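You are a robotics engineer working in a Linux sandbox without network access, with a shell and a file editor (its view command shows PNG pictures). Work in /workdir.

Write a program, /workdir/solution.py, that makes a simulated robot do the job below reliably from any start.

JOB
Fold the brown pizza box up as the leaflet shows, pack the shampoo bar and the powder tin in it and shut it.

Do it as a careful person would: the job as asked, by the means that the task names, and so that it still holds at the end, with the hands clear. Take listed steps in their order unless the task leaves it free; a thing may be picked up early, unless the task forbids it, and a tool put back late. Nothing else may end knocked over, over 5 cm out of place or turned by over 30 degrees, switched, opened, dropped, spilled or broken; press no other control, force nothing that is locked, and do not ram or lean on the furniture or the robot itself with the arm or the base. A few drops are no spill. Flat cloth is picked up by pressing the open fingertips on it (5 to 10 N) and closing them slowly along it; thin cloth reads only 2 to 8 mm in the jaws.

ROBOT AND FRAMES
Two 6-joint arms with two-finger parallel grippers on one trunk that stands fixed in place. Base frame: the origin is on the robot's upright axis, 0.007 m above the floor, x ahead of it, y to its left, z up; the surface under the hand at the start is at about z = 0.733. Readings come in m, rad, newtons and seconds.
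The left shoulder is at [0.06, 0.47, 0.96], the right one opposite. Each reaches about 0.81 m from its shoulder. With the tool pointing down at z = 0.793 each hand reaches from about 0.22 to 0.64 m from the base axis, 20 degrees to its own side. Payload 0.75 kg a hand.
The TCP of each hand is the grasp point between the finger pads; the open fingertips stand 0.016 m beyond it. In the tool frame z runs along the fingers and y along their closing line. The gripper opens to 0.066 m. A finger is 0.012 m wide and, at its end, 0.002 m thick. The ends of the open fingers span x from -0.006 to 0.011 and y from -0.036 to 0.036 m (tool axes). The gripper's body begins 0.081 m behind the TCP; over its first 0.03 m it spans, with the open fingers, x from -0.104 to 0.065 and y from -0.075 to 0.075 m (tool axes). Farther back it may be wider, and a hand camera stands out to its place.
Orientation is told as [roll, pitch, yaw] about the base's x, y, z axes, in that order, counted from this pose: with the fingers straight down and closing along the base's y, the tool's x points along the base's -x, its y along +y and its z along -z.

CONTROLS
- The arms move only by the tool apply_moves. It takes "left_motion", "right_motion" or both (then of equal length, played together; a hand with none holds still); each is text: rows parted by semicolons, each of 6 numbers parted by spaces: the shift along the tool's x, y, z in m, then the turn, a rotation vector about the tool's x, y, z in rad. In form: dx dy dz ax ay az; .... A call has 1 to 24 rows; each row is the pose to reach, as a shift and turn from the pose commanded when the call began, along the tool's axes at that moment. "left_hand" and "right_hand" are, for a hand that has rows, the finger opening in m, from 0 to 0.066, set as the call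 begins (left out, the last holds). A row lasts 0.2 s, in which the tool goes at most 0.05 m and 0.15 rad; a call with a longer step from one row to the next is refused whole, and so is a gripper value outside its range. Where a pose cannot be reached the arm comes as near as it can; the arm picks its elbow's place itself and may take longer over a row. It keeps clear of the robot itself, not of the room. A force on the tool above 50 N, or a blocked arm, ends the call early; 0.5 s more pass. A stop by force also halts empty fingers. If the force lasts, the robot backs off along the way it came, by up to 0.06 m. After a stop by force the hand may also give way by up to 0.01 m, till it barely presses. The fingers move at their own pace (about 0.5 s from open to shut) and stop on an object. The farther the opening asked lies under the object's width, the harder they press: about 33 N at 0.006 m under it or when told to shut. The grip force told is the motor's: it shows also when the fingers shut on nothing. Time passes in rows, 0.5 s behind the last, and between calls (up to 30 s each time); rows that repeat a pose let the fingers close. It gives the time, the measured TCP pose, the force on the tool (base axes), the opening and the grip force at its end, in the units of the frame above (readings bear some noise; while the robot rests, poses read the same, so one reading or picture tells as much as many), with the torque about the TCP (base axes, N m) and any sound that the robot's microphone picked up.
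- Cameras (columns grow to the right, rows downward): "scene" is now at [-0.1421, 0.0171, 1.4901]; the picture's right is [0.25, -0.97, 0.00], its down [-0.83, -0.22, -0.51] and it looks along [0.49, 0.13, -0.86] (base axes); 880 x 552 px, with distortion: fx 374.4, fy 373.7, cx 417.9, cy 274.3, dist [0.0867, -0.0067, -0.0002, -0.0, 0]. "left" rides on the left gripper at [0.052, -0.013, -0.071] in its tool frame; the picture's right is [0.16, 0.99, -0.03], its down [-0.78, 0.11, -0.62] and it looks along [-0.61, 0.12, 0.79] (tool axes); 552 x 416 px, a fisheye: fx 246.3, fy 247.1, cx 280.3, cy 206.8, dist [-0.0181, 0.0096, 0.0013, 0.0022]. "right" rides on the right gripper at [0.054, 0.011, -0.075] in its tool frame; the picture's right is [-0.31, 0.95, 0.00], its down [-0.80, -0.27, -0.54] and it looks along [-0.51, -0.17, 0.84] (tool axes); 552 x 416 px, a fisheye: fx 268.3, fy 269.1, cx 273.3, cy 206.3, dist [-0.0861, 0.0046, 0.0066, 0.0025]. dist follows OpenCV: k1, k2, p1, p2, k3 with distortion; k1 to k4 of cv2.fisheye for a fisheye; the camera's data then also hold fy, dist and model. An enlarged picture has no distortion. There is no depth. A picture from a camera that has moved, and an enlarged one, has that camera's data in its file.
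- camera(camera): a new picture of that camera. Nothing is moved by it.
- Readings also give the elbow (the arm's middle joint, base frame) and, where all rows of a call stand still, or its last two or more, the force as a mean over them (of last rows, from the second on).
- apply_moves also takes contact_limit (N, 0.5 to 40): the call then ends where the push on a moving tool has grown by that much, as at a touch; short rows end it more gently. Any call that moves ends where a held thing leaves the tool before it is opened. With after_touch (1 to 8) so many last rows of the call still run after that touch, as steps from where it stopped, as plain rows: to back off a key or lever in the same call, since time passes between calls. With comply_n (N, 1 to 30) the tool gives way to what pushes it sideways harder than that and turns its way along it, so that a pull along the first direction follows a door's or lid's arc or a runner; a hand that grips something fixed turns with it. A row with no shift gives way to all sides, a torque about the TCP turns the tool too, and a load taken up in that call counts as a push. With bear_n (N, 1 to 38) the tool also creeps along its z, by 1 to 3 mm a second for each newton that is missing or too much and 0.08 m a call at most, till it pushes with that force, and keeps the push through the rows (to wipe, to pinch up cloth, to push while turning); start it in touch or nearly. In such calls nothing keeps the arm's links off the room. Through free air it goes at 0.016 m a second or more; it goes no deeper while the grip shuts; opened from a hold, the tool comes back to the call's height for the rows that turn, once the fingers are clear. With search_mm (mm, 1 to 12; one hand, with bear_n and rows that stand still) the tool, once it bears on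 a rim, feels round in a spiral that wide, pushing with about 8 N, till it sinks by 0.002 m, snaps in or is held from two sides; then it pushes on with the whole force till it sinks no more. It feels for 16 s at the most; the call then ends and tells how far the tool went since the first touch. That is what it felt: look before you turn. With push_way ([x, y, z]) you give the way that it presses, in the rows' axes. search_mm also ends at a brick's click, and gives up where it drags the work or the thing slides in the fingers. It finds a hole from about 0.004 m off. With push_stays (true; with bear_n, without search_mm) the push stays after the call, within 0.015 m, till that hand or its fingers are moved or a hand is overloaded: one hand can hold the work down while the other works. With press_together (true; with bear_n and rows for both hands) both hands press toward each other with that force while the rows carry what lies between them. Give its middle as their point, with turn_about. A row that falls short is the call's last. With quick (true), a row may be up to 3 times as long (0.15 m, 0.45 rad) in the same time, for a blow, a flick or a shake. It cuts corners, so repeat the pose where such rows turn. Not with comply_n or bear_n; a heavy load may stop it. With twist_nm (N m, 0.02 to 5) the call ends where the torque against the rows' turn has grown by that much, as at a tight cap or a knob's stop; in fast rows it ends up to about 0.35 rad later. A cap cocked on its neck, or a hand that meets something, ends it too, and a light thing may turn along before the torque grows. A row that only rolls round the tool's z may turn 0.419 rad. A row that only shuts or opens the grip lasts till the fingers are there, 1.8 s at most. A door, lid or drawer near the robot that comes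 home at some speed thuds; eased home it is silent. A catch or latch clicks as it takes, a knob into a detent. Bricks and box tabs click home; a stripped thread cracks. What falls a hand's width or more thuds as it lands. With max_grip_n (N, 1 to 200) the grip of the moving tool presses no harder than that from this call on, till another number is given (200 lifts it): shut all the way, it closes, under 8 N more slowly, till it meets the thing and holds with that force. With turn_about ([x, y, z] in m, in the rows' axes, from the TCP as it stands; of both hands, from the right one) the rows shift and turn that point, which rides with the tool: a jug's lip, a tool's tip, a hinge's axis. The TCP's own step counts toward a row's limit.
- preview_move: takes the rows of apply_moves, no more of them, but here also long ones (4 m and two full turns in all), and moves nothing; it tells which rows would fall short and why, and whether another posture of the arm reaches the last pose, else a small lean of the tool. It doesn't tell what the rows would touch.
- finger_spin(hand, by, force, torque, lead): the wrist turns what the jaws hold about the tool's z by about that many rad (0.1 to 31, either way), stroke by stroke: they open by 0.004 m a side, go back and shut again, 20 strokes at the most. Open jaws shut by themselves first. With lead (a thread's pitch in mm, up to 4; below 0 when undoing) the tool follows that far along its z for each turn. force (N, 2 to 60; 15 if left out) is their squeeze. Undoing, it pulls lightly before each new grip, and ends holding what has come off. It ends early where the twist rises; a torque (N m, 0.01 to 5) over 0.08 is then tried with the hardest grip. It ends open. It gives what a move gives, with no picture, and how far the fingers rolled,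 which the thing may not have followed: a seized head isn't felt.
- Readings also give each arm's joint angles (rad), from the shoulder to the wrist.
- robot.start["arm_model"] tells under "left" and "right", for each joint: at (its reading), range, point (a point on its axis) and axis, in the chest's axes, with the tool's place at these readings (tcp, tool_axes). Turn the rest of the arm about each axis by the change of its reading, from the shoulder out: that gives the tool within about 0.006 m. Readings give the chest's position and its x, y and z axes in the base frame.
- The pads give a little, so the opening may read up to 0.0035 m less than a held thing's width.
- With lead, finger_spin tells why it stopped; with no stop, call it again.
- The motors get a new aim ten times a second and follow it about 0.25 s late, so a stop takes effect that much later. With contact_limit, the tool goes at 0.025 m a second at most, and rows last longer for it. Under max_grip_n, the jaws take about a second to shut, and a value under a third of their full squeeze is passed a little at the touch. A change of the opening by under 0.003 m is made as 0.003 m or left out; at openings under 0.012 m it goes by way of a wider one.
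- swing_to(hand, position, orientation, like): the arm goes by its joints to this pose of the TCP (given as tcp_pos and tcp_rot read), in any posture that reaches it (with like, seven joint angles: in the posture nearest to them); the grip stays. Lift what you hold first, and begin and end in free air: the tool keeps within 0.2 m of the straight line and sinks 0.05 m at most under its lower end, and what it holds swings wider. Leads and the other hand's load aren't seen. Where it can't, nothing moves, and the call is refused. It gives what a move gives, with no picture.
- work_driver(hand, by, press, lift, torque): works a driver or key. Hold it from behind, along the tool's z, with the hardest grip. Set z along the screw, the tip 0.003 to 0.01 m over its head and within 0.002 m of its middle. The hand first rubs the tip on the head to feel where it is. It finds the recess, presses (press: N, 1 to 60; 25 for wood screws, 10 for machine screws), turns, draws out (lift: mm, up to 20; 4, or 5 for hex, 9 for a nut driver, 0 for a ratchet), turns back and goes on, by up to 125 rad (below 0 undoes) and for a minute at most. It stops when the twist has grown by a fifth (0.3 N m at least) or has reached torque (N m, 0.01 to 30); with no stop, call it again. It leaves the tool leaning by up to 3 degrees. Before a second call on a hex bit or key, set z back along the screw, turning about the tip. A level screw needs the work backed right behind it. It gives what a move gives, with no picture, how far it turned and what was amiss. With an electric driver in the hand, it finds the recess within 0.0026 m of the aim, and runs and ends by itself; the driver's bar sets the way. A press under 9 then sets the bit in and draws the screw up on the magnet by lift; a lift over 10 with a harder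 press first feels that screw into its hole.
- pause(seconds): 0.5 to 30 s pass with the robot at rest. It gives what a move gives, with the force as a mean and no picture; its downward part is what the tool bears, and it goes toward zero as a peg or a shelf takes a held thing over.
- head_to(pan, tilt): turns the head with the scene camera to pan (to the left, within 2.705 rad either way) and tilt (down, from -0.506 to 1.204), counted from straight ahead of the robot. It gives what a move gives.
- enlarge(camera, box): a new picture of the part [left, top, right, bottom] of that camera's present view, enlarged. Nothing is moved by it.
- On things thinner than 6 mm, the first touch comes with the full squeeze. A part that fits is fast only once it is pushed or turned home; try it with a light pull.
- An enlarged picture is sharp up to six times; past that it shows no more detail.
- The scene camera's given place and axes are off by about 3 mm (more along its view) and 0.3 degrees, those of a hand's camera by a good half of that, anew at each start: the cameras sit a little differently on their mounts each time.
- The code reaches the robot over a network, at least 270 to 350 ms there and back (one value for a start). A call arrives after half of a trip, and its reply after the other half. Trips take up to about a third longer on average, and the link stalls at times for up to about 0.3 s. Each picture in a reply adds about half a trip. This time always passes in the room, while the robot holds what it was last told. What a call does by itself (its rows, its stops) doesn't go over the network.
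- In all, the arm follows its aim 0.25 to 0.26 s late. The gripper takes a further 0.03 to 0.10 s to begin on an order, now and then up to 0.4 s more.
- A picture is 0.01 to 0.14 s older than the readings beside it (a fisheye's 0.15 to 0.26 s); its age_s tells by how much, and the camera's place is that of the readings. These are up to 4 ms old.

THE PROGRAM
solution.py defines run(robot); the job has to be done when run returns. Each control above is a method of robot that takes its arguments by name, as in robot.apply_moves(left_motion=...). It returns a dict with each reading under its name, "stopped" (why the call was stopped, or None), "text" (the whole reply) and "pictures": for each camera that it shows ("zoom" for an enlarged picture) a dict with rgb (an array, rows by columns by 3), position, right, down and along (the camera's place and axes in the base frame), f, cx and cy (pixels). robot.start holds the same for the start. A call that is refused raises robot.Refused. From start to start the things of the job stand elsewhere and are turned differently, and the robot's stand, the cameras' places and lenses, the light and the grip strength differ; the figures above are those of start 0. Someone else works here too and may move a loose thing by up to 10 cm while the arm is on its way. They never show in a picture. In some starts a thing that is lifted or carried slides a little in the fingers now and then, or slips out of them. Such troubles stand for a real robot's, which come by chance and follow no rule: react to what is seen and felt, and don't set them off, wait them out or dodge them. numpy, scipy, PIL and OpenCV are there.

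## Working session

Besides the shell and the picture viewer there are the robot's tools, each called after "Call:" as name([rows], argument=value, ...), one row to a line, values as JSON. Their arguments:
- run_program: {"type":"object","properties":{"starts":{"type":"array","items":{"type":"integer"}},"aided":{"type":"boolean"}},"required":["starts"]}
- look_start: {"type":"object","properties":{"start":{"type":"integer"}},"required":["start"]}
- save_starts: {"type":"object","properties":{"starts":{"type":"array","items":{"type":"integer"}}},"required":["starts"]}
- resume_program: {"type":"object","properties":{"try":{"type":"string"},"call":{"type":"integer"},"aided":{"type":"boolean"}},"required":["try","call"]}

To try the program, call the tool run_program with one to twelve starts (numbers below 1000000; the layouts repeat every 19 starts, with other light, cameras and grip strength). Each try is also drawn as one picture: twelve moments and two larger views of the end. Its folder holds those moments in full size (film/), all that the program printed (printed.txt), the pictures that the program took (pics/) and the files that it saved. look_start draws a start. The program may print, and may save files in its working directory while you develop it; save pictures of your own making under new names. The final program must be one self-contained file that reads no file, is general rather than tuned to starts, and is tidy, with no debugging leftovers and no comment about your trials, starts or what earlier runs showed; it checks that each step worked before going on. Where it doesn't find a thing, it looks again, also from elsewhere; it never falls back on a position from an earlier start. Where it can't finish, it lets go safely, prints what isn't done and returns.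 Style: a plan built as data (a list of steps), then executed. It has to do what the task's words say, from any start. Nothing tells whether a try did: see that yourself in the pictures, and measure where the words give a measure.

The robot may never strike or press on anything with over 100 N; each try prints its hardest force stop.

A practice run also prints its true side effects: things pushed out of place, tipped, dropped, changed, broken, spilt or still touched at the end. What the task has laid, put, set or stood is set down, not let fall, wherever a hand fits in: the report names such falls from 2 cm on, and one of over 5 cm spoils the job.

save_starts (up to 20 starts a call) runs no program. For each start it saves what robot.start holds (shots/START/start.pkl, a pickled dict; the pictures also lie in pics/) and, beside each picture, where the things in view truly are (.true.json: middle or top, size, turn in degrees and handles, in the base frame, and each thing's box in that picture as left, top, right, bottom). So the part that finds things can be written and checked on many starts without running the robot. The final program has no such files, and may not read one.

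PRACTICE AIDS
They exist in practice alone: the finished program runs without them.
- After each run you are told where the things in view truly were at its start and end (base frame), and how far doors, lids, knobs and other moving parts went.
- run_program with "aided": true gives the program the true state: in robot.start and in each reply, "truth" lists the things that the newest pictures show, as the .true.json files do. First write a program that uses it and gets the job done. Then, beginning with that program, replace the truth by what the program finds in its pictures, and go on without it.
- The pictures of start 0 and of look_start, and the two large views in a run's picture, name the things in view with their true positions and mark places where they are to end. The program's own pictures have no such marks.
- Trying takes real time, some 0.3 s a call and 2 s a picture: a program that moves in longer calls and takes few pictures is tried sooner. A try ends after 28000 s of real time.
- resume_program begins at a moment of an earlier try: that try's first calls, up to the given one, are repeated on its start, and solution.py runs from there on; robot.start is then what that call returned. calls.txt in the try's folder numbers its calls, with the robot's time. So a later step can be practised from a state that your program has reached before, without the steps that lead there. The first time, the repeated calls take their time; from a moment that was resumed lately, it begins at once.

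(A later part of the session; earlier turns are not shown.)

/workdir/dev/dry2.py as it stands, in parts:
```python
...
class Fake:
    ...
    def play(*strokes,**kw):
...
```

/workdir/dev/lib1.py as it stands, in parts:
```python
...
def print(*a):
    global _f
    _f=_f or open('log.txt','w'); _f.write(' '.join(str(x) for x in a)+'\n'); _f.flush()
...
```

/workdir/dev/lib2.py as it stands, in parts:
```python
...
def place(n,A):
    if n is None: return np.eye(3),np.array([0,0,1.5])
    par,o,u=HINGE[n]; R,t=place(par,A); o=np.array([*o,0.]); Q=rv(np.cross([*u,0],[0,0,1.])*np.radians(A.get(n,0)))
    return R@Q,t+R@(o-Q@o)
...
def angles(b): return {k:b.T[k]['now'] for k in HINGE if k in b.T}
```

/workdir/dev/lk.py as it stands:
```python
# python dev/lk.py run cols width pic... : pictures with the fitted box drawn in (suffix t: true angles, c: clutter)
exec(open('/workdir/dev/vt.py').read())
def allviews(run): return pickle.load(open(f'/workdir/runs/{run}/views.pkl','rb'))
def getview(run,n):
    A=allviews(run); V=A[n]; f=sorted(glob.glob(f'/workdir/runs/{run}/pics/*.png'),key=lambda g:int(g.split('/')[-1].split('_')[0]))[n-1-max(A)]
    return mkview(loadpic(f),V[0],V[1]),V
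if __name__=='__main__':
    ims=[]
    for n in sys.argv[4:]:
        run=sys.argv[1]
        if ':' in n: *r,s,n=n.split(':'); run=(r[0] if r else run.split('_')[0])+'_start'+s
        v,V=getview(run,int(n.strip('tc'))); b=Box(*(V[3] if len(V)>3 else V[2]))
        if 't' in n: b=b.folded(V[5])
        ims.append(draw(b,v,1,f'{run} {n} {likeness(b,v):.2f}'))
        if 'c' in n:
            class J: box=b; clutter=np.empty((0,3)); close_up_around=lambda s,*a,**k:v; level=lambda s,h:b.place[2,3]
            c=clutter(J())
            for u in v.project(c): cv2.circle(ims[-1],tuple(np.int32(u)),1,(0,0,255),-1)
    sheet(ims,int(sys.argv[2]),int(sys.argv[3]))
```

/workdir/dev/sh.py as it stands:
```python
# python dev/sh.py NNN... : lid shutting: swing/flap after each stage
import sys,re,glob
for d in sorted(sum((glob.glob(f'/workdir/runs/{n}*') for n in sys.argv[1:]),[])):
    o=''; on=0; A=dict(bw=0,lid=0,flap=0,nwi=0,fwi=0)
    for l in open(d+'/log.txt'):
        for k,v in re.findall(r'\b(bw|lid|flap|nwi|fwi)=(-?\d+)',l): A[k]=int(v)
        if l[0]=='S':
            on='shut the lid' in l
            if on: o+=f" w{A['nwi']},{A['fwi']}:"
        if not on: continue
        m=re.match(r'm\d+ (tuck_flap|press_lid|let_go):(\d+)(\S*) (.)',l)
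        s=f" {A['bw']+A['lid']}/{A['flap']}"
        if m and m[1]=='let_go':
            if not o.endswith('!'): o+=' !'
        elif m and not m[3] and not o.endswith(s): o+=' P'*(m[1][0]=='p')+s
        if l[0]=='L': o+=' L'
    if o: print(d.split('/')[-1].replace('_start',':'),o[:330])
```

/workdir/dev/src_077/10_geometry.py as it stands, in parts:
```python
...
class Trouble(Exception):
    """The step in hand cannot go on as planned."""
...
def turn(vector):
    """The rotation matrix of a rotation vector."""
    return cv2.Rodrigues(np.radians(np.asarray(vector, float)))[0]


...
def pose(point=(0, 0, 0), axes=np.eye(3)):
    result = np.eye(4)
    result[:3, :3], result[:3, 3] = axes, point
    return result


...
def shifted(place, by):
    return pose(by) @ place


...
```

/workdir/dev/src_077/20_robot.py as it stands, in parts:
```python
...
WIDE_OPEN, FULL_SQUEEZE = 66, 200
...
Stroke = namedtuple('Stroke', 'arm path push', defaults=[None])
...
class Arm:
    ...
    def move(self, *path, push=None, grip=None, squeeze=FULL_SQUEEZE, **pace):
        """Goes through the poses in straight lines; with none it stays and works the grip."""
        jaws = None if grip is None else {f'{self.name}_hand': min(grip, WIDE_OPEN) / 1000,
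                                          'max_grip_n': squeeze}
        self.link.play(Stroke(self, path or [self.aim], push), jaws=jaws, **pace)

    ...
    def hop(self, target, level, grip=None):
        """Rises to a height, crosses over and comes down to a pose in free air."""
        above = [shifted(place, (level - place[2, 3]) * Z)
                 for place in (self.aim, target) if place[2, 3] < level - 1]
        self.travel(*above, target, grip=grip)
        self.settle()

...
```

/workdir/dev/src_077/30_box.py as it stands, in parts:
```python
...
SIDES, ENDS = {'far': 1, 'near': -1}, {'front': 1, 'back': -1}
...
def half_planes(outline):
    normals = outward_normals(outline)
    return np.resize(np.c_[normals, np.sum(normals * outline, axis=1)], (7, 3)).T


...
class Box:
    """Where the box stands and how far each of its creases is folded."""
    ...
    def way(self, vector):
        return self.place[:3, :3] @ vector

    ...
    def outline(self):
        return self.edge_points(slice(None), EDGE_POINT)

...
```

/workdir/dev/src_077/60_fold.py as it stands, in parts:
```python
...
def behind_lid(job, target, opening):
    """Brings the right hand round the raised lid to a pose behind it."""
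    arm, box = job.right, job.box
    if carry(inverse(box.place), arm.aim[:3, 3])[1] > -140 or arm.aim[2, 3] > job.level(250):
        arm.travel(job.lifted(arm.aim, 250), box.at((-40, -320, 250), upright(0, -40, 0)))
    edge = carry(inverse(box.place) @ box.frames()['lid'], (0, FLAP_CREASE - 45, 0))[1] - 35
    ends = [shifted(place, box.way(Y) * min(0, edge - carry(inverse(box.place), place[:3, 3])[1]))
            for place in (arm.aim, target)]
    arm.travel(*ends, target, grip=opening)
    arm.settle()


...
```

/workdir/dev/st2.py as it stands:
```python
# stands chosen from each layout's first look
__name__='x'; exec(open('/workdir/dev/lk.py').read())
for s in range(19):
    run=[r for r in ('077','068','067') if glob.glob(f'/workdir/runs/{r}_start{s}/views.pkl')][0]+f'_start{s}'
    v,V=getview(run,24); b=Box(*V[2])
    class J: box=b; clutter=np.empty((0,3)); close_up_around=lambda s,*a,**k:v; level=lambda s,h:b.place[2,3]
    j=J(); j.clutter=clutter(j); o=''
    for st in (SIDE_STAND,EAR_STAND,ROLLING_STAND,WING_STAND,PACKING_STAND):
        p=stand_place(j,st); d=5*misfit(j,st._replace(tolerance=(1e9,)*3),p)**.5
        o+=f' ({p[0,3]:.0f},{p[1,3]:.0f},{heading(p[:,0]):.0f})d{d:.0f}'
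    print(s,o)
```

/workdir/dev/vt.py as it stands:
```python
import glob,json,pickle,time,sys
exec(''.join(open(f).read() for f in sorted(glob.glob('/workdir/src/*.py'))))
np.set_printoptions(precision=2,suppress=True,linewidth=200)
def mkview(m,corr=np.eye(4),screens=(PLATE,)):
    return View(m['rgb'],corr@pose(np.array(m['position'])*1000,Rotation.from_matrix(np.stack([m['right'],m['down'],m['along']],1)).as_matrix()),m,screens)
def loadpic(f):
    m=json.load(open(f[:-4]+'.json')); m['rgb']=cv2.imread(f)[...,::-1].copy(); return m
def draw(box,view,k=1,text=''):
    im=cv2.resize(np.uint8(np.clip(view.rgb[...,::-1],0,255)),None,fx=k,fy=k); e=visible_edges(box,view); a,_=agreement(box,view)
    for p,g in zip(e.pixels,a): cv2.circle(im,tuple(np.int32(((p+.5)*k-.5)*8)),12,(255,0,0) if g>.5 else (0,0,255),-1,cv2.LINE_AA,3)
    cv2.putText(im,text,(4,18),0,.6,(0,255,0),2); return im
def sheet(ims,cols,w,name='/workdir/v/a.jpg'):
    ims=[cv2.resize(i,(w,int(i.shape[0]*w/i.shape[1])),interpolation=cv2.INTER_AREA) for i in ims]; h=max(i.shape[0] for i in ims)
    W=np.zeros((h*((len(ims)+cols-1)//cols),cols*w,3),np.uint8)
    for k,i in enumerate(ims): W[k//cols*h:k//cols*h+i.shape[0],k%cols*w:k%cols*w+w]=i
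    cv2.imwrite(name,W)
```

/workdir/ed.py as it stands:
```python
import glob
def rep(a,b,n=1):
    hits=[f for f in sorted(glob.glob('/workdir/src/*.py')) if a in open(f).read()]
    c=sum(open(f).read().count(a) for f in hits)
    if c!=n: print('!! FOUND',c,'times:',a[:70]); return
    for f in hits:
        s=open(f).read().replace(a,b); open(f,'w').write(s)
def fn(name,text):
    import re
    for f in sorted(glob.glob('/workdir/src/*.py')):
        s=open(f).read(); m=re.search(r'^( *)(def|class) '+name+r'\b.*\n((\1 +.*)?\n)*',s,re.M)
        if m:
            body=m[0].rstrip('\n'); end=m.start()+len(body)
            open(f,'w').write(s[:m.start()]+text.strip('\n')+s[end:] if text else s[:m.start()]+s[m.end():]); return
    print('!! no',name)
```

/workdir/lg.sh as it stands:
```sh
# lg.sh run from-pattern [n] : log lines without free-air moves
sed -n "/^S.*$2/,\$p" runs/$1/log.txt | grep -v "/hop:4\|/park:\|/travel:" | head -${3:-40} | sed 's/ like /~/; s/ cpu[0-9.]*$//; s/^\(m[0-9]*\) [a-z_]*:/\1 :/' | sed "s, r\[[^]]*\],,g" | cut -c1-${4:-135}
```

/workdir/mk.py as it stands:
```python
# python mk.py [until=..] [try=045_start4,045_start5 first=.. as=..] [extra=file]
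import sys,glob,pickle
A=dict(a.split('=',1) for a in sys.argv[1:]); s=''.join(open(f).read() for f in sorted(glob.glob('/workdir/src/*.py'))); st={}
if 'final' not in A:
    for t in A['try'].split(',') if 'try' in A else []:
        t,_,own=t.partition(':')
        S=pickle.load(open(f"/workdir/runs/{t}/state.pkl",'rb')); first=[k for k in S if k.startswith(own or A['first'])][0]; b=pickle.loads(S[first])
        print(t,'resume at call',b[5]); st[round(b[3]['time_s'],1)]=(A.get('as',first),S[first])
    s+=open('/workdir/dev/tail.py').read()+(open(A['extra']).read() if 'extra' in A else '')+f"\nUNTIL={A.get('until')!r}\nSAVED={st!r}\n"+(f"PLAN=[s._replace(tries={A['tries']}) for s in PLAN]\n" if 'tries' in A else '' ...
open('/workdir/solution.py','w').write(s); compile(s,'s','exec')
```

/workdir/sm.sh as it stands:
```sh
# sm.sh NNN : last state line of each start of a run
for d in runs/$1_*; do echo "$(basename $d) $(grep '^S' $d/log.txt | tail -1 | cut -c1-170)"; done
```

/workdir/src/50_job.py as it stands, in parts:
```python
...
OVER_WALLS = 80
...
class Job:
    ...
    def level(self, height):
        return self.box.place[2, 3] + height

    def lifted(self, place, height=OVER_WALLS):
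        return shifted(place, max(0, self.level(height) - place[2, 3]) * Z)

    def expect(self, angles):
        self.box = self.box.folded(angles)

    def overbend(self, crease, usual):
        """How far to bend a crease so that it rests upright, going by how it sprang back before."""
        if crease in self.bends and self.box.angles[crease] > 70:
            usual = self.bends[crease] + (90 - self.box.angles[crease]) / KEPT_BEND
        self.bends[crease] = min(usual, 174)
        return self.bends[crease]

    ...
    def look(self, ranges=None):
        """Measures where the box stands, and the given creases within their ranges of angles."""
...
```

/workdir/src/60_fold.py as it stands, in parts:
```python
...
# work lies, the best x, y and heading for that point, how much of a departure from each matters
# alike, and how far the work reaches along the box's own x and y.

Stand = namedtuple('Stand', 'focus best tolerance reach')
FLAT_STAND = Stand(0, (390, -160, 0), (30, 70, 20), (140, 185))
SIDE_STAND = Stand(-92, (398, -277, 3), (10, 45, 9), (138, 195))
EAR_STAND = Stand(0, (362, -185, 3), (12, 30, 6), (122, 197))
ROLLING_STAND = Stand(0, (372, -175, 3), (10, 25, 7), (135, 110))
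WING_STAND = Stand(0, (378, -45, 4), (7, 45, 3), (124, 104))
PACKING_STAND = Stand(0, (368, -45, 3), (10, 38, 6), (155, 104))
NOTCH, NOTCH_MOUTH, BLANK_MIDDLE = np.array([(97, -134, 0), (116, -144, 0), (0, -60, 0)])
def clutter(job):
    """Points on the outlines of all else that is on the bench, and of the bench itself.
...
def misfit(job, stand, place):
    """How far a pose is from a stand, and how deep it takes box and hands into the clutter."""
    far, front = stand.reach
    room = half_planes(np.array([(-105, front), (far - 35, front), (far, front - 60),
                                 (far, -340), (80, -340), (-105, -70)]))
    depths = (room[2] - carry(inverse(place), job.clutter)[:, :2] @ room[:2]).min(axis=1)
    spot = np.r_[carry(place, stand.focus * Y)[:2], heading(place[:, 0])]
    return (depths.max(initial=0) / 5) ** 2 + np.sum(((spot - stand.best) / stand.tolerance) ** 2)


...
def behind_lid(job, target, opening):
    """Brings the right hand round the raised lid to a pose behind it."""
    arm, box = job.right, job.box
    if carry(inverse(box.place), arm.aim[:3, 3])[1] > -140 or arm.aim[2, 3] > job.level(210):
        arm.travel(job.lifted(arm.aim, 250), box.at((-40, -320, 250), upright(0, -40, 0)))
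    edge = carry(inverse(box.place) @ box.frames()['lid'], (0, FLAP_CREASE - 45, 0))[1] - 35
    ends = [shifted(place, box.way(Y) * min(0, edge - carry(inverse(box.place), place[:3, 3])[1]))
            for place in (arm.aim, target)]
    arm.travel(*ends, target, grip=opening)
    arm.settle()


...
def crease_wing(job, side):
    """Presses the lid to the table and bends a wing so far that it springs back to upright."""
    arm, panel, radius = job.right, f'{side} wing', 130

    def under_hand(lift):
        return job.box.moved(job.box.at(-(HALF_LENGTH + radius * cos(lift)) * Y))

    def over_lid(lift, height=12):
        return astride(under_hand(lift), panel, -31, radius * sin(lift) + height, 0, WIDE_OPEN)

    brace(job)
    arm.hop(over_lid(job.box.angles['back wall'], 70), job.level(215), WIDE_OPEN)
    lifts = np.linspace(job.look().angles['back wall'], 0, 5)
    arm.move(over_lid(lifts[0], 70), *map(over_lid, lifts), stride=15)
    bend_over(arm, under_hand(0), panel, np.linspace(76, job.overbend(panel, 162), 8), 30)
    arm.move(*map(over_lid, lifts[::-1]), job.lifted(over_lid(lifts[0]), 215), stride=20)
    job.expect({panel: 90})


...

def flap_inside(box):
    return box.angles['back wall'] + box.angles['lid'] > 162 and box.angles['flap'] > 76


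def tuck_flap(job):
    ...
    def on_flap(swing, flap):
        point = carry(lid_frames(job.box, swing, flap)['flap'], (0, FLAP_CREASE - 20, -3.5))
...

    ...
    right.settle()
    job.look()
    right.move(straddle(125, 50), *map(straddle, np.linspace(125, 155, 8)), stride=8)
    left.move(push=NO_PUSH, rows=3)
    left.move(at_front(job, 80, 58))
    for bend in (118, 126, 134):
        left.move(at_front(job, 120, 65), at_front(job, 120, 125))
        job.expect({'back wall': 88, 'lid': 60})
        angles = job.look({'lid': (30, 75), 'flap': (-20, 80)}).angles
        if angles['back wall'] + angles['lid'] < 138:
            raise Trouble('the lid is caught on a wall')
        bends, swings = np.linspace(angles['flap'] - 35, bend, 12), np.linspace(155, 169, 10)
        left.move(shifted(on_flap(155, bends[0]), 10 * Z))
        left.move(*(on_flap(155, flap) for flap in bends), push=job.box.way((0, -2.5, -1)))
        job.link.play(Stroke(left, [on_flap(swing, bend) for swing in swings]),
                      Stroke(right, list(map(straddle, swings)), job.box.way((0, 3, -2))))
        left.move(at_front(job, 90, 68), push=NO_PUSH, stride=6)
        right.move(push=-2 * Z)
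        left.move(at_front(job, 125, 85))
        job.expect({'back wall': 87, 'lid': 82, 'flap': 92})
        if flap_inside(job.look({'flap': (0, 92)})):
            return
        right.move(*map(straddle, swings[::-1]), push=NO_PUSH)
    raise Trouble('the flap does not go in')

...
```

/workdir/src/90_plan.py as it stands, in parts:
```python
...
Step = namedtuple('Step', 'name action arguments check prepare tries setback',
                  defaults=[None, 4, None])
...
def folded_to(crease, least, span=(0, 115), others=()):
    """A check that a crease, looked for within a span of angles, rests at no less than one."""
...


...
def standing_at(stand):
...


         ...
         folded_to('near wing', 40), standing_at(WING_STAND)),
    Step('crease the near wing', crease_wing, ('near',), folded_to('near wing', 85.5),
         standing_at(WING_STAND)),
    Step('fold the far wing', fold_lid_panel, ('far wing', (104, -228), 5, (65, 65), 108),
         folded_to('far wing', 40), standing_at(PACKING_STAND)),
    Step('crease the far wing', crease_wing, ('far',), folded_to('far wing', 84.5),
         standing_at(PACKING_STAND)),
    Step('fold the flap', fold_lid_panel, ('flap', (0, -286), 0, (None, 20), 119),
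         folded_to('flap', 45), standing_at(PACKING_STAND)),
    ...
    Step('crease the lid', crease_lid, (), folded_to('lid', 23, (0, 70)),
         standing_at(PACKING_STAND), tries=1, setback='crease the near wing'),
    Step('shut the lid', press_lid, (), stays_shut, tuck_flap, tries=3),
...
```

View /workdir/v/a.jpg

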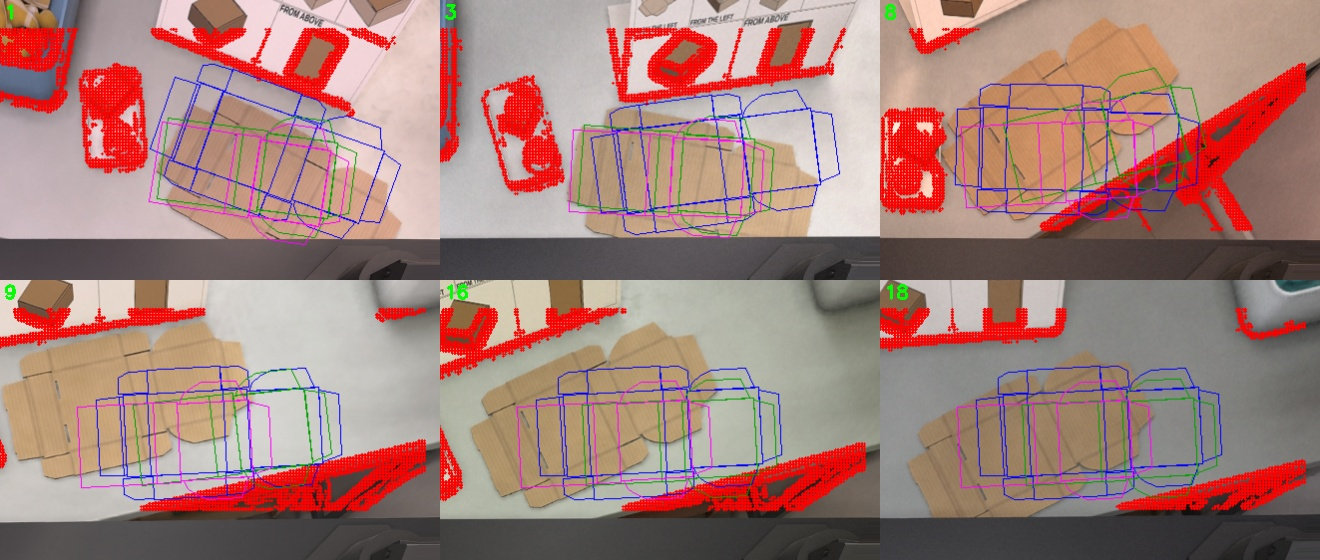

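```bash
cd /workdir && cat > /tmp/e4.py <<'EOF'
import sys; sys.path.insert(0,'/workdir')
from ed import *
rep('''# alike, and how far the work reaches along the box's own x and y.
''','''# alike, and how much free bench the work needs toward the far side, the front and the back.
''')
rep('(140, 185))','(140, 185, 70))')
rep('(138, 195))','(126, 195, 85))')
rep('(122, 197))','(122, 197, 50))')
rep('(135, 110))','(135, 110, 50))')
rep('(124, 104))','(124, 104, 85))')
rep('(155, 104))','(153, 104, 155))')
rep('''    far, front = stand.reach
    room = half_planes(np.array([(-105, front), (far - 35, front), (far, front - 60),
                                 (far, -340), (80, -340), (-105, -70)]))''','''    far, front, back = stand.reach
    room = half_planes(np.array([(-95, front), (far - 35, front), (far, front - 60),
                                 (far, -340), (80, -340), (-95, -back)]))''')
rep('''np.linspace(76, job.overbend(panel, 162), 8), 30)
    arm.move(*map(over_lid, lifts[::-1]), job.lifted(over_lid(lifts[0]), 215), stride=20)
    job.expect({panel: 90})''','''np.linspace(58, job.overbend(panel, 167), 11), 30)
    arm.move(over_lid(0, OVER_WALLS))
    job.expect({panel: 90, 'back wall': 2, 'lid': 0})''')
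rep('''    arm.hop(over_lid(job.box.angles['back wall'], 70), job.level(215), WIDE_OPEN)''','''    arm.hop(over_lid(job.box.angles['back wall'], 70), job.box.outline()[:, 2].max() + 45, WIDE_OPEN)''')
rep('''or arm.aim[2, 3] > job.level(210):''','''or arm.aim[2, 3] > job.level(250):''')
rep('''    Step('crease the near wing', crease_wing, ('near',), folded_to('near wing', 85.5),
         standing_at(WING_STAND)),
''','')
rep('''    Step('crease the far wing', crease_wing, ('far',), folded_to('far wing', 84.5),
         standing_at(PACKING_STAND)),
''','''    *(Step(f'crease the {side} wing', crease_wing, (side,), folded_to(f'{side} wing', 85.5),
           standing_at(PACKING_STAND)) for side in SIDES),
    Step('raise the back wall anew', raise_back_wall, (), folded_to('back wall', 22, (0, 70)),
         clear_view),
''')
rep('''standing_at(PACKING_STAND), tries=1, setback='crease the near wing'),''','''standing_at(PACKING_STAND)),''')
fn('flap_inside','''
def lid_swing(box):
    return box.angles['back wall'] + box.angles['lid']


def flap_inside(box):
    return lid_swing(box) > 167 and box.angles['flap'] > 64
''')
rep('''        angles = job.look({'lid': (30, 75), 'flap': (-20, 80)}).angles
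        if angles['back wall'] + angles['lid'] < 138:
            raise Trouble('the lid is caught on a wall')
        bends, swings = np.linspace(angles['flap'] - 35, bend, 12), np.linspace(155, 169, 10)
        left.move(shifted(on_flap(155, bends[0]), 10 * Z))
        left.move(*(on_flap(155, flap) for flap in bends), push=job.box.way((0, -2.5, -1)))
        job.link.play(Stroke(left, [on_flap(swing, bend) for swing in swings]),
                      Stroke(right, list(map(straddle, swings)), job.box.way((0, 3, -2))))
''','''        box = job.look({'lid': (30, 95), 'flap': (-20, 92)})
        if flap_inside(box):
            return
        if lid_swing(box) < 138:
            raise Trouble('the lid is caught on a wall')
        ajar, bends = min(lid_swing(box), 157), np.linspace(box.angles['flap'] - 35, bend, 12)
        swings = np.linspace(155, 167 + np.clip(155 - ajar, 0, 14), 10)
        left.move(shifted(on_flap(ajar, bends[0]), 10 * Z))
        left.move(*(on_flap(ajar, flap) for flap in bends), push=job.box.way((0, -2.5, -1)))
        job.link.play(Stroke(left, [on_flap(swing, bend) for swing in np.linspace(ajar, 169, 10)]),
                      Stroke(right, list(map(straddle, swings)), job.box.way((0, 3, -2))))
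''')
EOF
python /tmp/e4.py; python dev/st2.py;  python mk.py try=077_start11,077_start4,077_start9,077_start12,077_start1 "first=fold the near wing"; grep -h -A22 "^S.*shut the lid" runs/077_start{1,2,3}/log.txt | grep "^L" | cut -c1-110
```

```text
0  (408,-186,-6)d0 (362,-185,3)d0 (372,-175,-0)d1 (378,-45,4)d0 (368,-45,3)d0
1  (419,-303,-20)d11 (356,-298,-3)d0 (372,-212,-7)d2 (368,-202,-4)d6 (363,-197,-9)d7
2  (393,-185,3)d0 (362,-185,3)d0 (372,-175,3)d0 (378,-45,4)d0 (368,-45,3)d0
3  (371,-253,7)d3 (362,-252,3)d1 (362,-169,-4)d3 (368,-158,2)d4 (353,-150,-3)d12
4  (393,-185,3)d0 (362,-185,3)d0 (372,-175,3)d0 (378,-45,4)d0 (368,-45,3)d0
5  (393,-185,3)d0 (362,-185,3)d0 (372,-175,3)d0 (378,-45,4)d0 (368,-45,3)d0
6  (393,-185,3)d0 (362,-185,3)d0 (372,-175,3)d0 (378,-45,4)d0 (368,-45,3)d0
7  (417,-154,-15)d3 (356,-185,-3)d2 (367,-169,-7)d1 (374,-22,1)d4 (368,-45,-6)d0
8  (400,-140,-2)d2 (386,-155,3)d3 (382,-150,3)d4 (378,-56,4)d0 (378,-45,3)d2
9  (393,-185,3)d0 (368,-178,3)d3 (372,-175,3)d0 (378,-45,4)d0 (368,-45,3)d0
10  (393,-185,3)d0 (362,-185,3)d0 (372,-175,3)d0 (378,-45,4)d0 (368,-45,3)d0
11  (386,-186,7)d0 (362,-185,3)d0 (372,-175,3)d0 (378,-68,4)d2 (358,-74,0)d2
12  (393,-196,3)d0 (362,-192,3)d1 (372,-175,3)d0 (378,-101,4)d0 (368,-102,3)d0
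13  (388,-185,3)d0 (362,-185,3)d0 (372,-175,3)d0 (378,-45,4)d0 (368,-45,0)d0
14  (393,-185,3)d0 (362,-185,3)d0 (372,-175,3)d0 (378,-45,4)d0 (368,-45,3)d0
15  (393,-185,3)d0 (362,-185,3)d0 (372,-175,3)d0 (378,-45,4)d0 (368,-45,3)d0
16  (393,-185,3)d0 (362,-185,3)d0 (372,-175,3)d0 (378,-45,4)d0 (368,-45,3)d0
17  (393,-219,3)d0 (362,-208,0)d2 (372,-175,3)d0 (378,-124,4)d0 (368,-112,-3)d2
18  (393,-185,3)d0 (362,-185,3)d0 (372,-175,3)d0 (378,-45,4)d0 (368,-45,3)d0
077_start11 resume at call 424
077_start4 resume at call 433
077_start9 resume at call 467
077_start12 resume at call 442
077_start1 resume at call 436
L614 pic140 err[ 2.2 -4.  -0.5]  like 0.67 cpu0.8
L619 pic141 err[ 1.1  2.5 -0.4] lid 51/53 flap 64/60 like 0.89 cpu0.8
L626 pic142 err[1.6 2.  0.2] flap 97/95 like 0.85 cpu1.1
L658 pic144 err[-1.1  3.1  0.2]  like 0.90 cpu0.5
L663 pic145 err[-1.4  3.8  0.3] lid 61/58 flap 59/59 like 0.89 cpu0.9
L670 pic146 err[-0.7  2.9  0.2] flap 76/92 like 0.86 cpu1.1
L673 pic147 err[-0.7  3.2  0.3] lid 80/82 flap 82/92 like 0.83 cpu1.9
L664 pic152 err[-0.3  1.7  0.1]  like 0.89 cpu0.7
L669 pic153 err[-0.7  2.4  0. ] lid 61/58 flap 59/58 like 0.87 cpu0.9
L676 pic154 err[ 1.5  2.9 -0. ] flap 70/89 like 0.82 cpu1.1
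L679 pic155 err[-0.2  4.5 -0.3] lid 83/79 flap 68/89 like 0.82 cpu1.3
```

Call:
resume_program(try="077_start4", call=433, aided=true)

```text
start 4: the program ran to its end; ended at 1454 s after 286 calls; force stops 0; side effects: none; picture: runs/083_start4/film.png
truly, at the start (base frame, m): brown pizza box middle [0.344, -0.149, 0.746], turned 175.0 degrees; shampoo bar middle [0.433, 0.139, 0.759], turned 73.0 degrees; brown pizza box inside top [0.344, -0.151, 0.748], turned 175.0 degrees; powder tin middle [0.422, 0.228, 0.759], turned 35.0 degrees; brown pizza box right side middle [0.239, -0.14, 0.746], turned to -0.0 degrees (shut 90.0, open 0.0); brown pizza box front wall middle [0.353, -0.049, 0.746], turned to -0.0 degrees (shut 90.0, open 0.0); brown pizza box inner wall middle [0.358, 0.005, 0.746], turned to 0.0 degrees (shut 90.0, open 0.0); brown pizza box back wall middle [0.335, -0.25, 0.746], turned to -0.0 degrees (shut 90.0, open 0.0); brown pizza box right front ear middle [0.248, -0.038, 0.746], turned to -0.0 degrees (shut 90.0, open 0.0); brown pizza box wall top middle [0.356, -0.022, 0.746], turned to -0.0 degrees (shut 90.0, open 0.0); brown pizza box left side middle [0.449, -0.159, 0.746], turned to -0.0 degrees (shut 90.0, open 0.0); brown pizza box right back ear middle [0.23, -0.24, 0.746], turned to 0.0 degrees (shut 90.0, open 0.0); brown pizza box left front ear middle [0.458, -0.057, 0.746], turned to -0.0 degrees (shut 90.0, open 0.0); brown pizza box left back ear middle [0.44, -0.259, 0.746], turned to 0.0 degrees (shut 90.0, open 0.0); goods tray middle [0.444, 0.186, 0.751], turned 0.0 degrees; brown pizza box lid middle [0.326, -0.345, 0.746], turned to 0.0 degrees (shut 90.0, open 0.0)
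truly, at the end (base frame, m): brown pizza box middle [0.358, -0.033, 0.746], turned -177.0 degrees; shampoo bar middle [0.333, -0.02, 0.758], turned 93.0 degrees; brown pizza box inside top [0.358, -0.034, 0.748], turned -177.0 degrees; powder tin middle [0.394, -0.067, 0.758], turned -8.0 degrees; laundry tub middle [0.637, 0.403, 0.786], turned -91.0 degrees; checked towel middle [0.653, 0.427, 0.777], its own corners [[0.564, 0.415, 0.75], [0.619, 0.329, 0.759], [0.772, 0.508, 0.829], [0.578, 0.393, 0.815]], 18% lying open; goods tray middle [0.444, 0.186, 0.751], turned 0.0 degrees
truly, parts that move: brown pizza box right side turns from 90 (shut) to 0 (open) degrees: -0 at the start, -0 to 89.8 on the way, 89.8 at the end; brown pizza box front wall turns from 90 (shut) to 0 (open) degrees: -0 at the start, -0 to 90.6 on the way, 89.4 at the end; brown pizza box inner wall turns from 90 (shut) to 0 (open) degrees: 0 at the start, 0 to 95.8 on the way, 84.4 at the end; brown pizza box back wall turns from 90 (shut) to 0 (open) degrees: -0 at the start, -0.3 to 90.5 on the way, 87.5 at the end; brown pizza box right front ear turns from 90 (shut) to 0 (open) degrees: -0 at the start, -0 to 90.7 on the way, 89.6 at the end; brown pizza box wall top turns from 90 (shut) to 0 (open) degrees: -0 at the start, -0 to 95 on the way, 94.7 at the end; brown pizza box left side turns from 90 (shut) to 0 (open) degrees: -0 at the start, -0 to 89.8 on the way, 89.8 at the end; brown pizza box right back ear turns from 90 (shut) to 0 (open) degrees: 0 at the start, 0 to 90 on the way, 89.4 at the end
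Trying to crease the far wing: the check did not pass.
The box is folded, packed and shut.
```

```bash
cd /workdir && sh lg.sh 083_start4 "crease the far w" 84 120 | grep -v "slide_box\|_run_code\|/hop" | sed 's,/bend_over,,' | awk '!/:14:20/ || /box|wi=1[3-9]/' | grep -v ":14:23"; python dev/sh.py 083; sh sm.sh 083
```

```text
S491 t984 crease the far wing | [380. -43. 746.] -175.0 top=95 fs=90 ns=90 ffe=90 nfe=90 fbe=85 nbe=85 fw=90 roll=90 bw=
L492 pic16 err[-1.1  0.3 -0.3] ~0.92
L495 pic17 err[-1.   0.2 -0.3] ~0.92
m496 :13 r [79.2 -207.5 11.4] e[0.2 -0.9 -0.8] w66.0 F[0 1 3] fbe=81 nbe=80 bw=5
m497 :14:15 r [72.4 -207 5.2] e[0.4 -0.4 0.3] w66.0 F[1 -1 4] bw=0 flap=-3
m498 :14:16 r [71.5 -206.9 3.6] e[-0.5 -0.3 -1.3] w64.8 F[3 0 18] flap=0
m506 :14:20 r [49.3 -206.8 9.4] e[-1.6 0.1 -0.9] w26.0 F[4 2 7] fwi=132
m507 :14:20 r [48.7 -207 8.7] e[-0.3 -0.1 -0.6] w22.9 F[4 2 9] fwi=140
m508 :14:20 r [46.7 -207.2 7 ] e[-0.1 -0.3 -1 ] w16.8 F[4 0 10] fwi=152
m509 :14:20 r [45.3 -207.4 6.1] e[1.4 -0.4 -0.3] w12.0 F[6 2 10] fwi=159 box[378 -43 746 -176]
m515 :14:24 r [69 -207.4 7.2] e[0.5 -0.5 -1 ] w60.1 F[-5 -3 2] flap=-4
m516 :15 r [79.4 -205.1 77.9] e[0.4 1.5 -2.3] w60.1 F[0 1 -3]
L517 pic18 err[-0.7  0.4 -0.6] fwi 85/88~0.95
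L518 pic19 err[-0.6  0.5 -0.6] ~0.95
L521 pic20 err[-0.7  0.6 -0.6] ~0.95
m522 :13 r [78.5 -207.2 11.2] e[-0.5 -0.6 -0.9] w66.0 F[1 -1 2]
m523 :14:15 r [71.6 -208.6 4.7] e[-0.4 -2 -0.1] w65.8 F[-2 -3 3]
m524 :14:16 r [71 -208.7 3.4] e[-0.9 -2.1 -1.4] w64.8 F[3 -1 16] flap=0
m527 :14:20 r [58.5 -208.8 5.5] e[-3.4 -0.1 -1.2] w44.5 F[8 5 8] box[376 -42 746 -178]
m531 :14:20 r [48.1 -209 10 ] e[-3.4 -0.3 -0.8] w28.3 F[4 3 6] fwi=130
m532 :14:20 r [46.9 -209.6 9.1] e[-2.8 -0.9 -0.6] w24.6 F[4 3 7] fwi=139
m533 :14:20 r [45.3 -209.2 7.9] e[-2.2 -0.5 -0.6] w19.6 F[4 2 11] fwi=149
m534 :14:20 r [43.6 -209.5 6.2] e[-1.3 -0.8 -0.7] w13.7 F[4 1 11] fwi=160
m535 :14:20 r [42.6 -209.2 6.1] e[1.6 -0.5 1.3] w11.4 F[7 1 13] fwi=162
m541 :14:24 r [67.2 -210.2 7.8] e[-0.9 -1.5 -0.2] w60.0 F[-6 -3 1] flap=-4
m542 :15 r [78.9 -208.2 79.3] e[-0.1 -1.6 -0.8] w60.0 F[0 1 -3]
L543 pic21 err[-0.2  0.5 -0.1] fwi 91/94~0.95
S543 t1067 crease the near wing | [372. -40. 746.] 179.0 top=95 fs=90 ns=90 ffe=90 nfe=90 fbe=81 nbe=80 fw=90 roll=90 bw
L544 pic22 err[-0.2  0.7 -0.1] ~0.95
L547 pic23 err[-0.2  0.8 -0. ] ~0.87
m548 :13 r [-81.8 -206.3 11.2] e[-2.8 0.3 -0.8] w66.0 F[1 1 3]
m549 :14:15 r [-72.1 -206.6 5.1] e[-0.1 0 0.3] w65.8 F[-5 -3 5] flap=-1
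m550 :14:16 r [-71.9 -206.6 4.4] e[0.1 0 -0.3] w65.1 F[-2 1 20]
m557 :14:20 r [-53.4 -207.3 9.6] e[-0.4 -0.7 -1.5] w28.5 F[-10 -8 26] nwi=131
m558 :14:20 r [-51.7 -207.2 8.8] e[-0.4 -0.7 -1.3] w24.6 F[-10 -6 23] nwi=142
m559 :14:20 r [-49.7 -207.2 7.6] e[-0.2 -0.6 -1.5] w19.9 F[-10 -6 26] nwi=153
m560 :14:20 r [-47.5 -207.2 6.2] e[-0.2 -0.7 -1.6] w14.5 F[-10 -7 27] nwi=162
m561 :14:20 r [-45 -207.2 4.6] e[-0.6 -0.6 -1.6] w8.9 F[-11 -7 26] nwi=170
m567 :14:24 r [-68.7 -206.9 9.5] e[0.2 -0.4 1.5] w59.8 F[4 2 -3] flap=-4 box[375 -39 746 -180]
m568 :15 r [-78.3 -207.2 79.8] e[0.7 -0.6 -0.2] w59.8 F[1 0 -4]
L569 pic24 err[-0.5  0.8  0.1] nwi 94/94~0.93
S569 t1108 raise the back wall anew | [375. -39. 746.] -180.0 top=95 fs=90 ns=90 ffe=90 nfe=90 fbe=81 nbe=80 fw=90 roll=
m570 :2/unpin:2 l [-4.1 58 51.3] e[-3.3 -3.1 0.3] w66.0 F[-1 0 -4]
m571 :2/unpin:3 l [-4.2 58.1 80 ] e[-3.4 -3 0 ] w66.0 F[3 -3 -5]
m576 :3/take_wall:3 r [-1.9 71.3 58.5] e[-1.9 -1.7 -9.5] w49.9 F[-4 -7 1]
m577 :3/take_wall:3 r [0.2 73.5 62.3] e[0.2 0.5 -5.7] w49.9 F[-5 -8 1]
L578 pic25 err[ 0.2  0.8 -0.4] ~0.89
m579 :3/take_wall:5 r [-3.3 70.9 16.7] e[-3.3 -2.1 -1.3] w49.9 F[-4 -5 2]
083:4  w94,94: L 150/59 148/59 L 148/59 151/95 165/80 169/61 173/61 173/59 L 152/53 L 152/53 152/90 169/106 169/92 171/92 L P 179/88 P 182/84 L
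083_start4 S719 t1453 end | [358. -33. 746.] -177.0 top=95 fs=90 ns=90 ffe=90 nfe=90 fbe=89 nbe=89 fw=89 roll=90 bw=88 lid=95 fwi=93 nwi=94 flap=84 cpu 40
```

```bash
cd /workdir && sh lg.sh 083_start4 "shut the lid" 26 200 | tail -23 | sed 's/ w[0-9.]* / /g'; echo; sh lg.sh 077_start2 "shut the lid" 14 200 | tail -9 | sed 's/ w[0-9.]* / /g'
```

```text
m684 :22 r [3.1 -59.9 54.9] e[3.1 -3.3 1.1] F[0 -2 -2] fbe=90 nbe=90 bw=90 lid=60
m685 :23 l [-3.7 61.9 52.4] e[-3.4 -2.8 1.4] F[-2 2 -2] box[370 -43 746 -177]
m686 :24 l [2.4 79.2 56.2] e[2.4 -0.8 -1.8] F[5 -4 -5] lid=58
m687 :26 l [1.6 121 126.2] e[1.6 1 1.2] F[0 0 -3]
L688 pic60 err[-0.2  1.3  0.3] lid 60/58 flap 59/59~0.87
m689 :35 l [-3 67.6 138.7] e[-3 1.9 0.2] F[-5 6 2]
m690 :36 l [-1.8 51.7 102.7] e[-1.8 0.9 -0.3] F[-5 9 2] bw=88 lid=63 flap=95
m691 :37 l [4.3 58.3 74.7] e[4.3 -3.1 18 ] F[-6 15 20] r [10.2 -60 53.6] e[10.2 -7.6 6.8] F[-5 -17 13] bw=86 lid=79 flap=80 box[377 -46 746 -176]
m692 :39 l [0.1 88.2 69.7] e[0.1 -1.8 1.7] F[4 -4 -4] bw=90 flap=61 box[363 -35 746 -177]
m693 :40 r [-1.7 -50.5 45.9] e[-1.7 1.9 -0.9] F[0 2 3] lid=83 box[365 -37 746 -177]
m694 :41 l [1.5 123.3 87.3] e[1.5 -1.7 2.3] F[4 -4 -4] flap=59
L695 pic61 err[-0.5  1.3 -0.1] flap 57/59~0.89
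m696 :45 r [1.8 -57.9 55.2] e[1.8 -1.3 1.4] F[3 3 -2] bw=84 lid=68 flap=53 box[363 -34 746 -177]
m697 :26 l [0.1 119.5 125.9] e[0.1 -0.5 0.9] F[0 1 -5]
L698 pic62 err[-0.4  1.2 -0.4] lid 68/68 flap 56/53~0.85
m699 :35 l [-1.5 71.7 131.5] e[-1.5 1.7 0.5] F[-4 5 0]
m700 :36 l [-0.7 51.8 93.8] e[-0.7 0.9 -1.2] F[-5 10 2] flap=90 box[365 -38 746 -177]
m701 :37 l [-0.9 59.4 54.3] e[-0.9 0.8 -2.9] F[0 4 2] r [4.6 -57.1 48.7] e[4.6 -3.9 0.4] F[-3 -10 6] bw=87 lid=82 flap=106
m702 :39 l [1.6 89.3 70 ] e[1.6 -0.7 2 ] F[4 -5 -4] flap=92 box[355 -28 746 -177]
m703 :40 r [-2.5 -53.2 46.1] e[-2.5 -0 -2.2] F[0 3 4] lid=84 box[358 -32 746 -178]
m704 :41 l [1.7 124.7 87.3] e[1.7 -0.3 2.3] F[4 -4 -5]
L705 pic63 err[-0.7  1.3  0.5] flap 81/92~0.83
m707 :3/hop:5 l [-1.2 51.6 91.5] e[-1.2 1.6 -0.5] F[-4 5 3]

m661 :24 l [3.8 80.3 59.1] e[3.8 0.3 1.1] F[5 -4 -4]
m662 :26 l [1.1 120.7 127.1] e[1.1 0.7 2.1] F[0 0 -4]
L663 pic145 err[-1.4  3.8  0.3] lid 61/58 flap 59/59~0.89
m664 :32 l [-1.7 73.4 124.2] e[-1.7 0.3 0.5] F[-4 5 2]
m665 :33 l [-2.7 55 89.2] e[-2.7 -0.5 -0.6] F[-4 7 3] flap=105
m666 :34 l [-2.2 62.1 54.7] e[-2.2 0.8 -1.9] F[-1 4 2] r [-0 -52.2 49.9] e[-0 1 1.5] F[-4 -8 4] lid=76 nwi=87 flap=109
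m667 :36 l [1.6 89.8 69.2] e[1.6 -0.2 1.2] F[4 -6 -4] flap=97 box[368 -45 741 -177]
m668 :37 r [-2.3 -53.2 48.4] e[-2.3 -0 -0 ] F[0 2 4] bw=86 lid=82 flap=92
m669 :38 l [3.5 124.8 86.5] e[3.5 -0.2 1.5] F[4 -3 -4]
```

```bash
cd /workdir && cat > /tmp/e5.py <<'EOF'
import sys; sys.path.insert(0,'/workdir')
from ed import *
rep('''        ajar, bends = min(lid_swing(box), 157), np.linspace(box.angles['flap'] - 35, bend, 12)
        swings = np.linspace(155, 167 + np.clip(155 - ajar, 0, 14), 10)
''','''        lag, bends = np.clip(155 - lid_swing(box), 0, 14), np.linspace(24, bend, 12)
        ajar, swings = 159 - lag / 2, np.linspace(155, 167 + lag, 10)
''')
rep('''folded_to(f'{side} wing', 85.5)''','''folded_to(f'{side} wing', 85)''')
rep('''job.overbend(panel, 167), 11), 30)''','''top, 11), 30)''')
rep('''    arm.move(over_lid(lifts[0], 70), *map(over_lid, lifts), stride=15)
''','''    top = job.overbend(panel, 167 + 2 * SIDES[side])
    arm.move(over_lid(lifts[0], 70), *map(over_lid, lifts), stride=15)
''')
EOF
python /tmp/e5.py; python mk.py; python dev/st3.py 1,3,7 SIDE; python - <<'EOF'
__name__='x'; exec(open('/workdir/dev/lk.py').read())
v,V=getview('077_start1',24); b=Box(*V[2])
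class J: box=b; clutter=np.empty((0,3)); close_up_around=lambda s,*a,**k:v; level=lambda s,h:b.place[2,3]
j=J(); j.clutter=clutter(j)
for x,y,a in ((419,-303,-20),(395,-330,-12),(400,-312,-15),(395,-305,-12),(405,-310,-15)):
    p=pose((x,y,j.level(0)),turn(a*Z)); print(x,y,a,misfit(j,SIDE_STAND,p),5*misfit(j,SIDE_STAND._replace(tolerance=(1e9,)*3),p)**.5)
EOF
```

```text
1  (419,-303,-20)d11
3  (371,-253,7)d3
7  (417,-154,-15)d3
419 -303 -20 18.935218865490985 11.252085371917461
395 -330 -12 30.946844172735336 18.14926839996936
400 -312 -15 20.363427578140374 10.036798708333341
395 -305 -12 21.258670871731475 12.951476129525375
405 -310 -15 22.39561327784458 14.348789749573669
```

View /workdir/v/a.jpg

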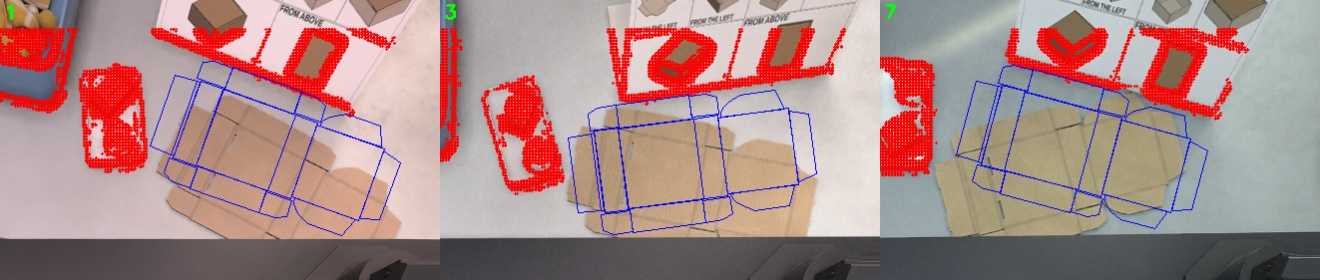

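```bash
cd /workdir && python dev/dry2.py "(419,-303,-20),(356,-298,-3),(372,-212,-7),(368,-202,-4),(363,-197,-9),(646,-350,-21)" "(400,-140,-2),(386,-155,3),(382,-150,3),(378,-56,4),(378,-45,3)" "(417,-154,-15),(356,-185,-3),(367,-169,-7),(374,-22,1),(368,-45,-6)"; python mk.py; rm -rf dev/src_084; cp -r src dev/src_084
```

```text
((419, -303, -20), (356, -298, -3), (372, -212, -7), (368, -202, -4), (363, -197, -9), (646, -350, -21))
   raise the far side r.easel=-5@6
   fold the near front ear in r.sing=13@21 l.q1=13@14
   fold the near back ear in l.q1=13@14
   raise the front wall l.q1=13@15 r.plate=6@16
   roll and lock the front wall hands=10@0
   crease the near wing r.plate=7@15
   crease the lid r.q5=-2@11
((400, -140, -2), (386, -155, 3), (382, -150, 3), (378, -56, 4), (378, -45, 3))
   crease the near side r.q1=14@6
   roll and lock the front wall r.reach=-2@15 hands=10@0 r.q1=-1@16
   fold the near wing r.reach=4@14
   raise the back wall anew r.reach=4@11 r.q1=9@7
((417, -154, -15), (356, -185, -3), (367, -169, -7), (374, -22, 1), (368, -45, -6))
   raise the front wall r.plate=6@16
   roll and lock the front wall r.plate=12@0 hands=10@0
   fold the near wing r.reach=4@14
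   raise the back wall anew r.reach=-6@3 r.q1=-4@3
   crease the lid r.q5=-5@11
```

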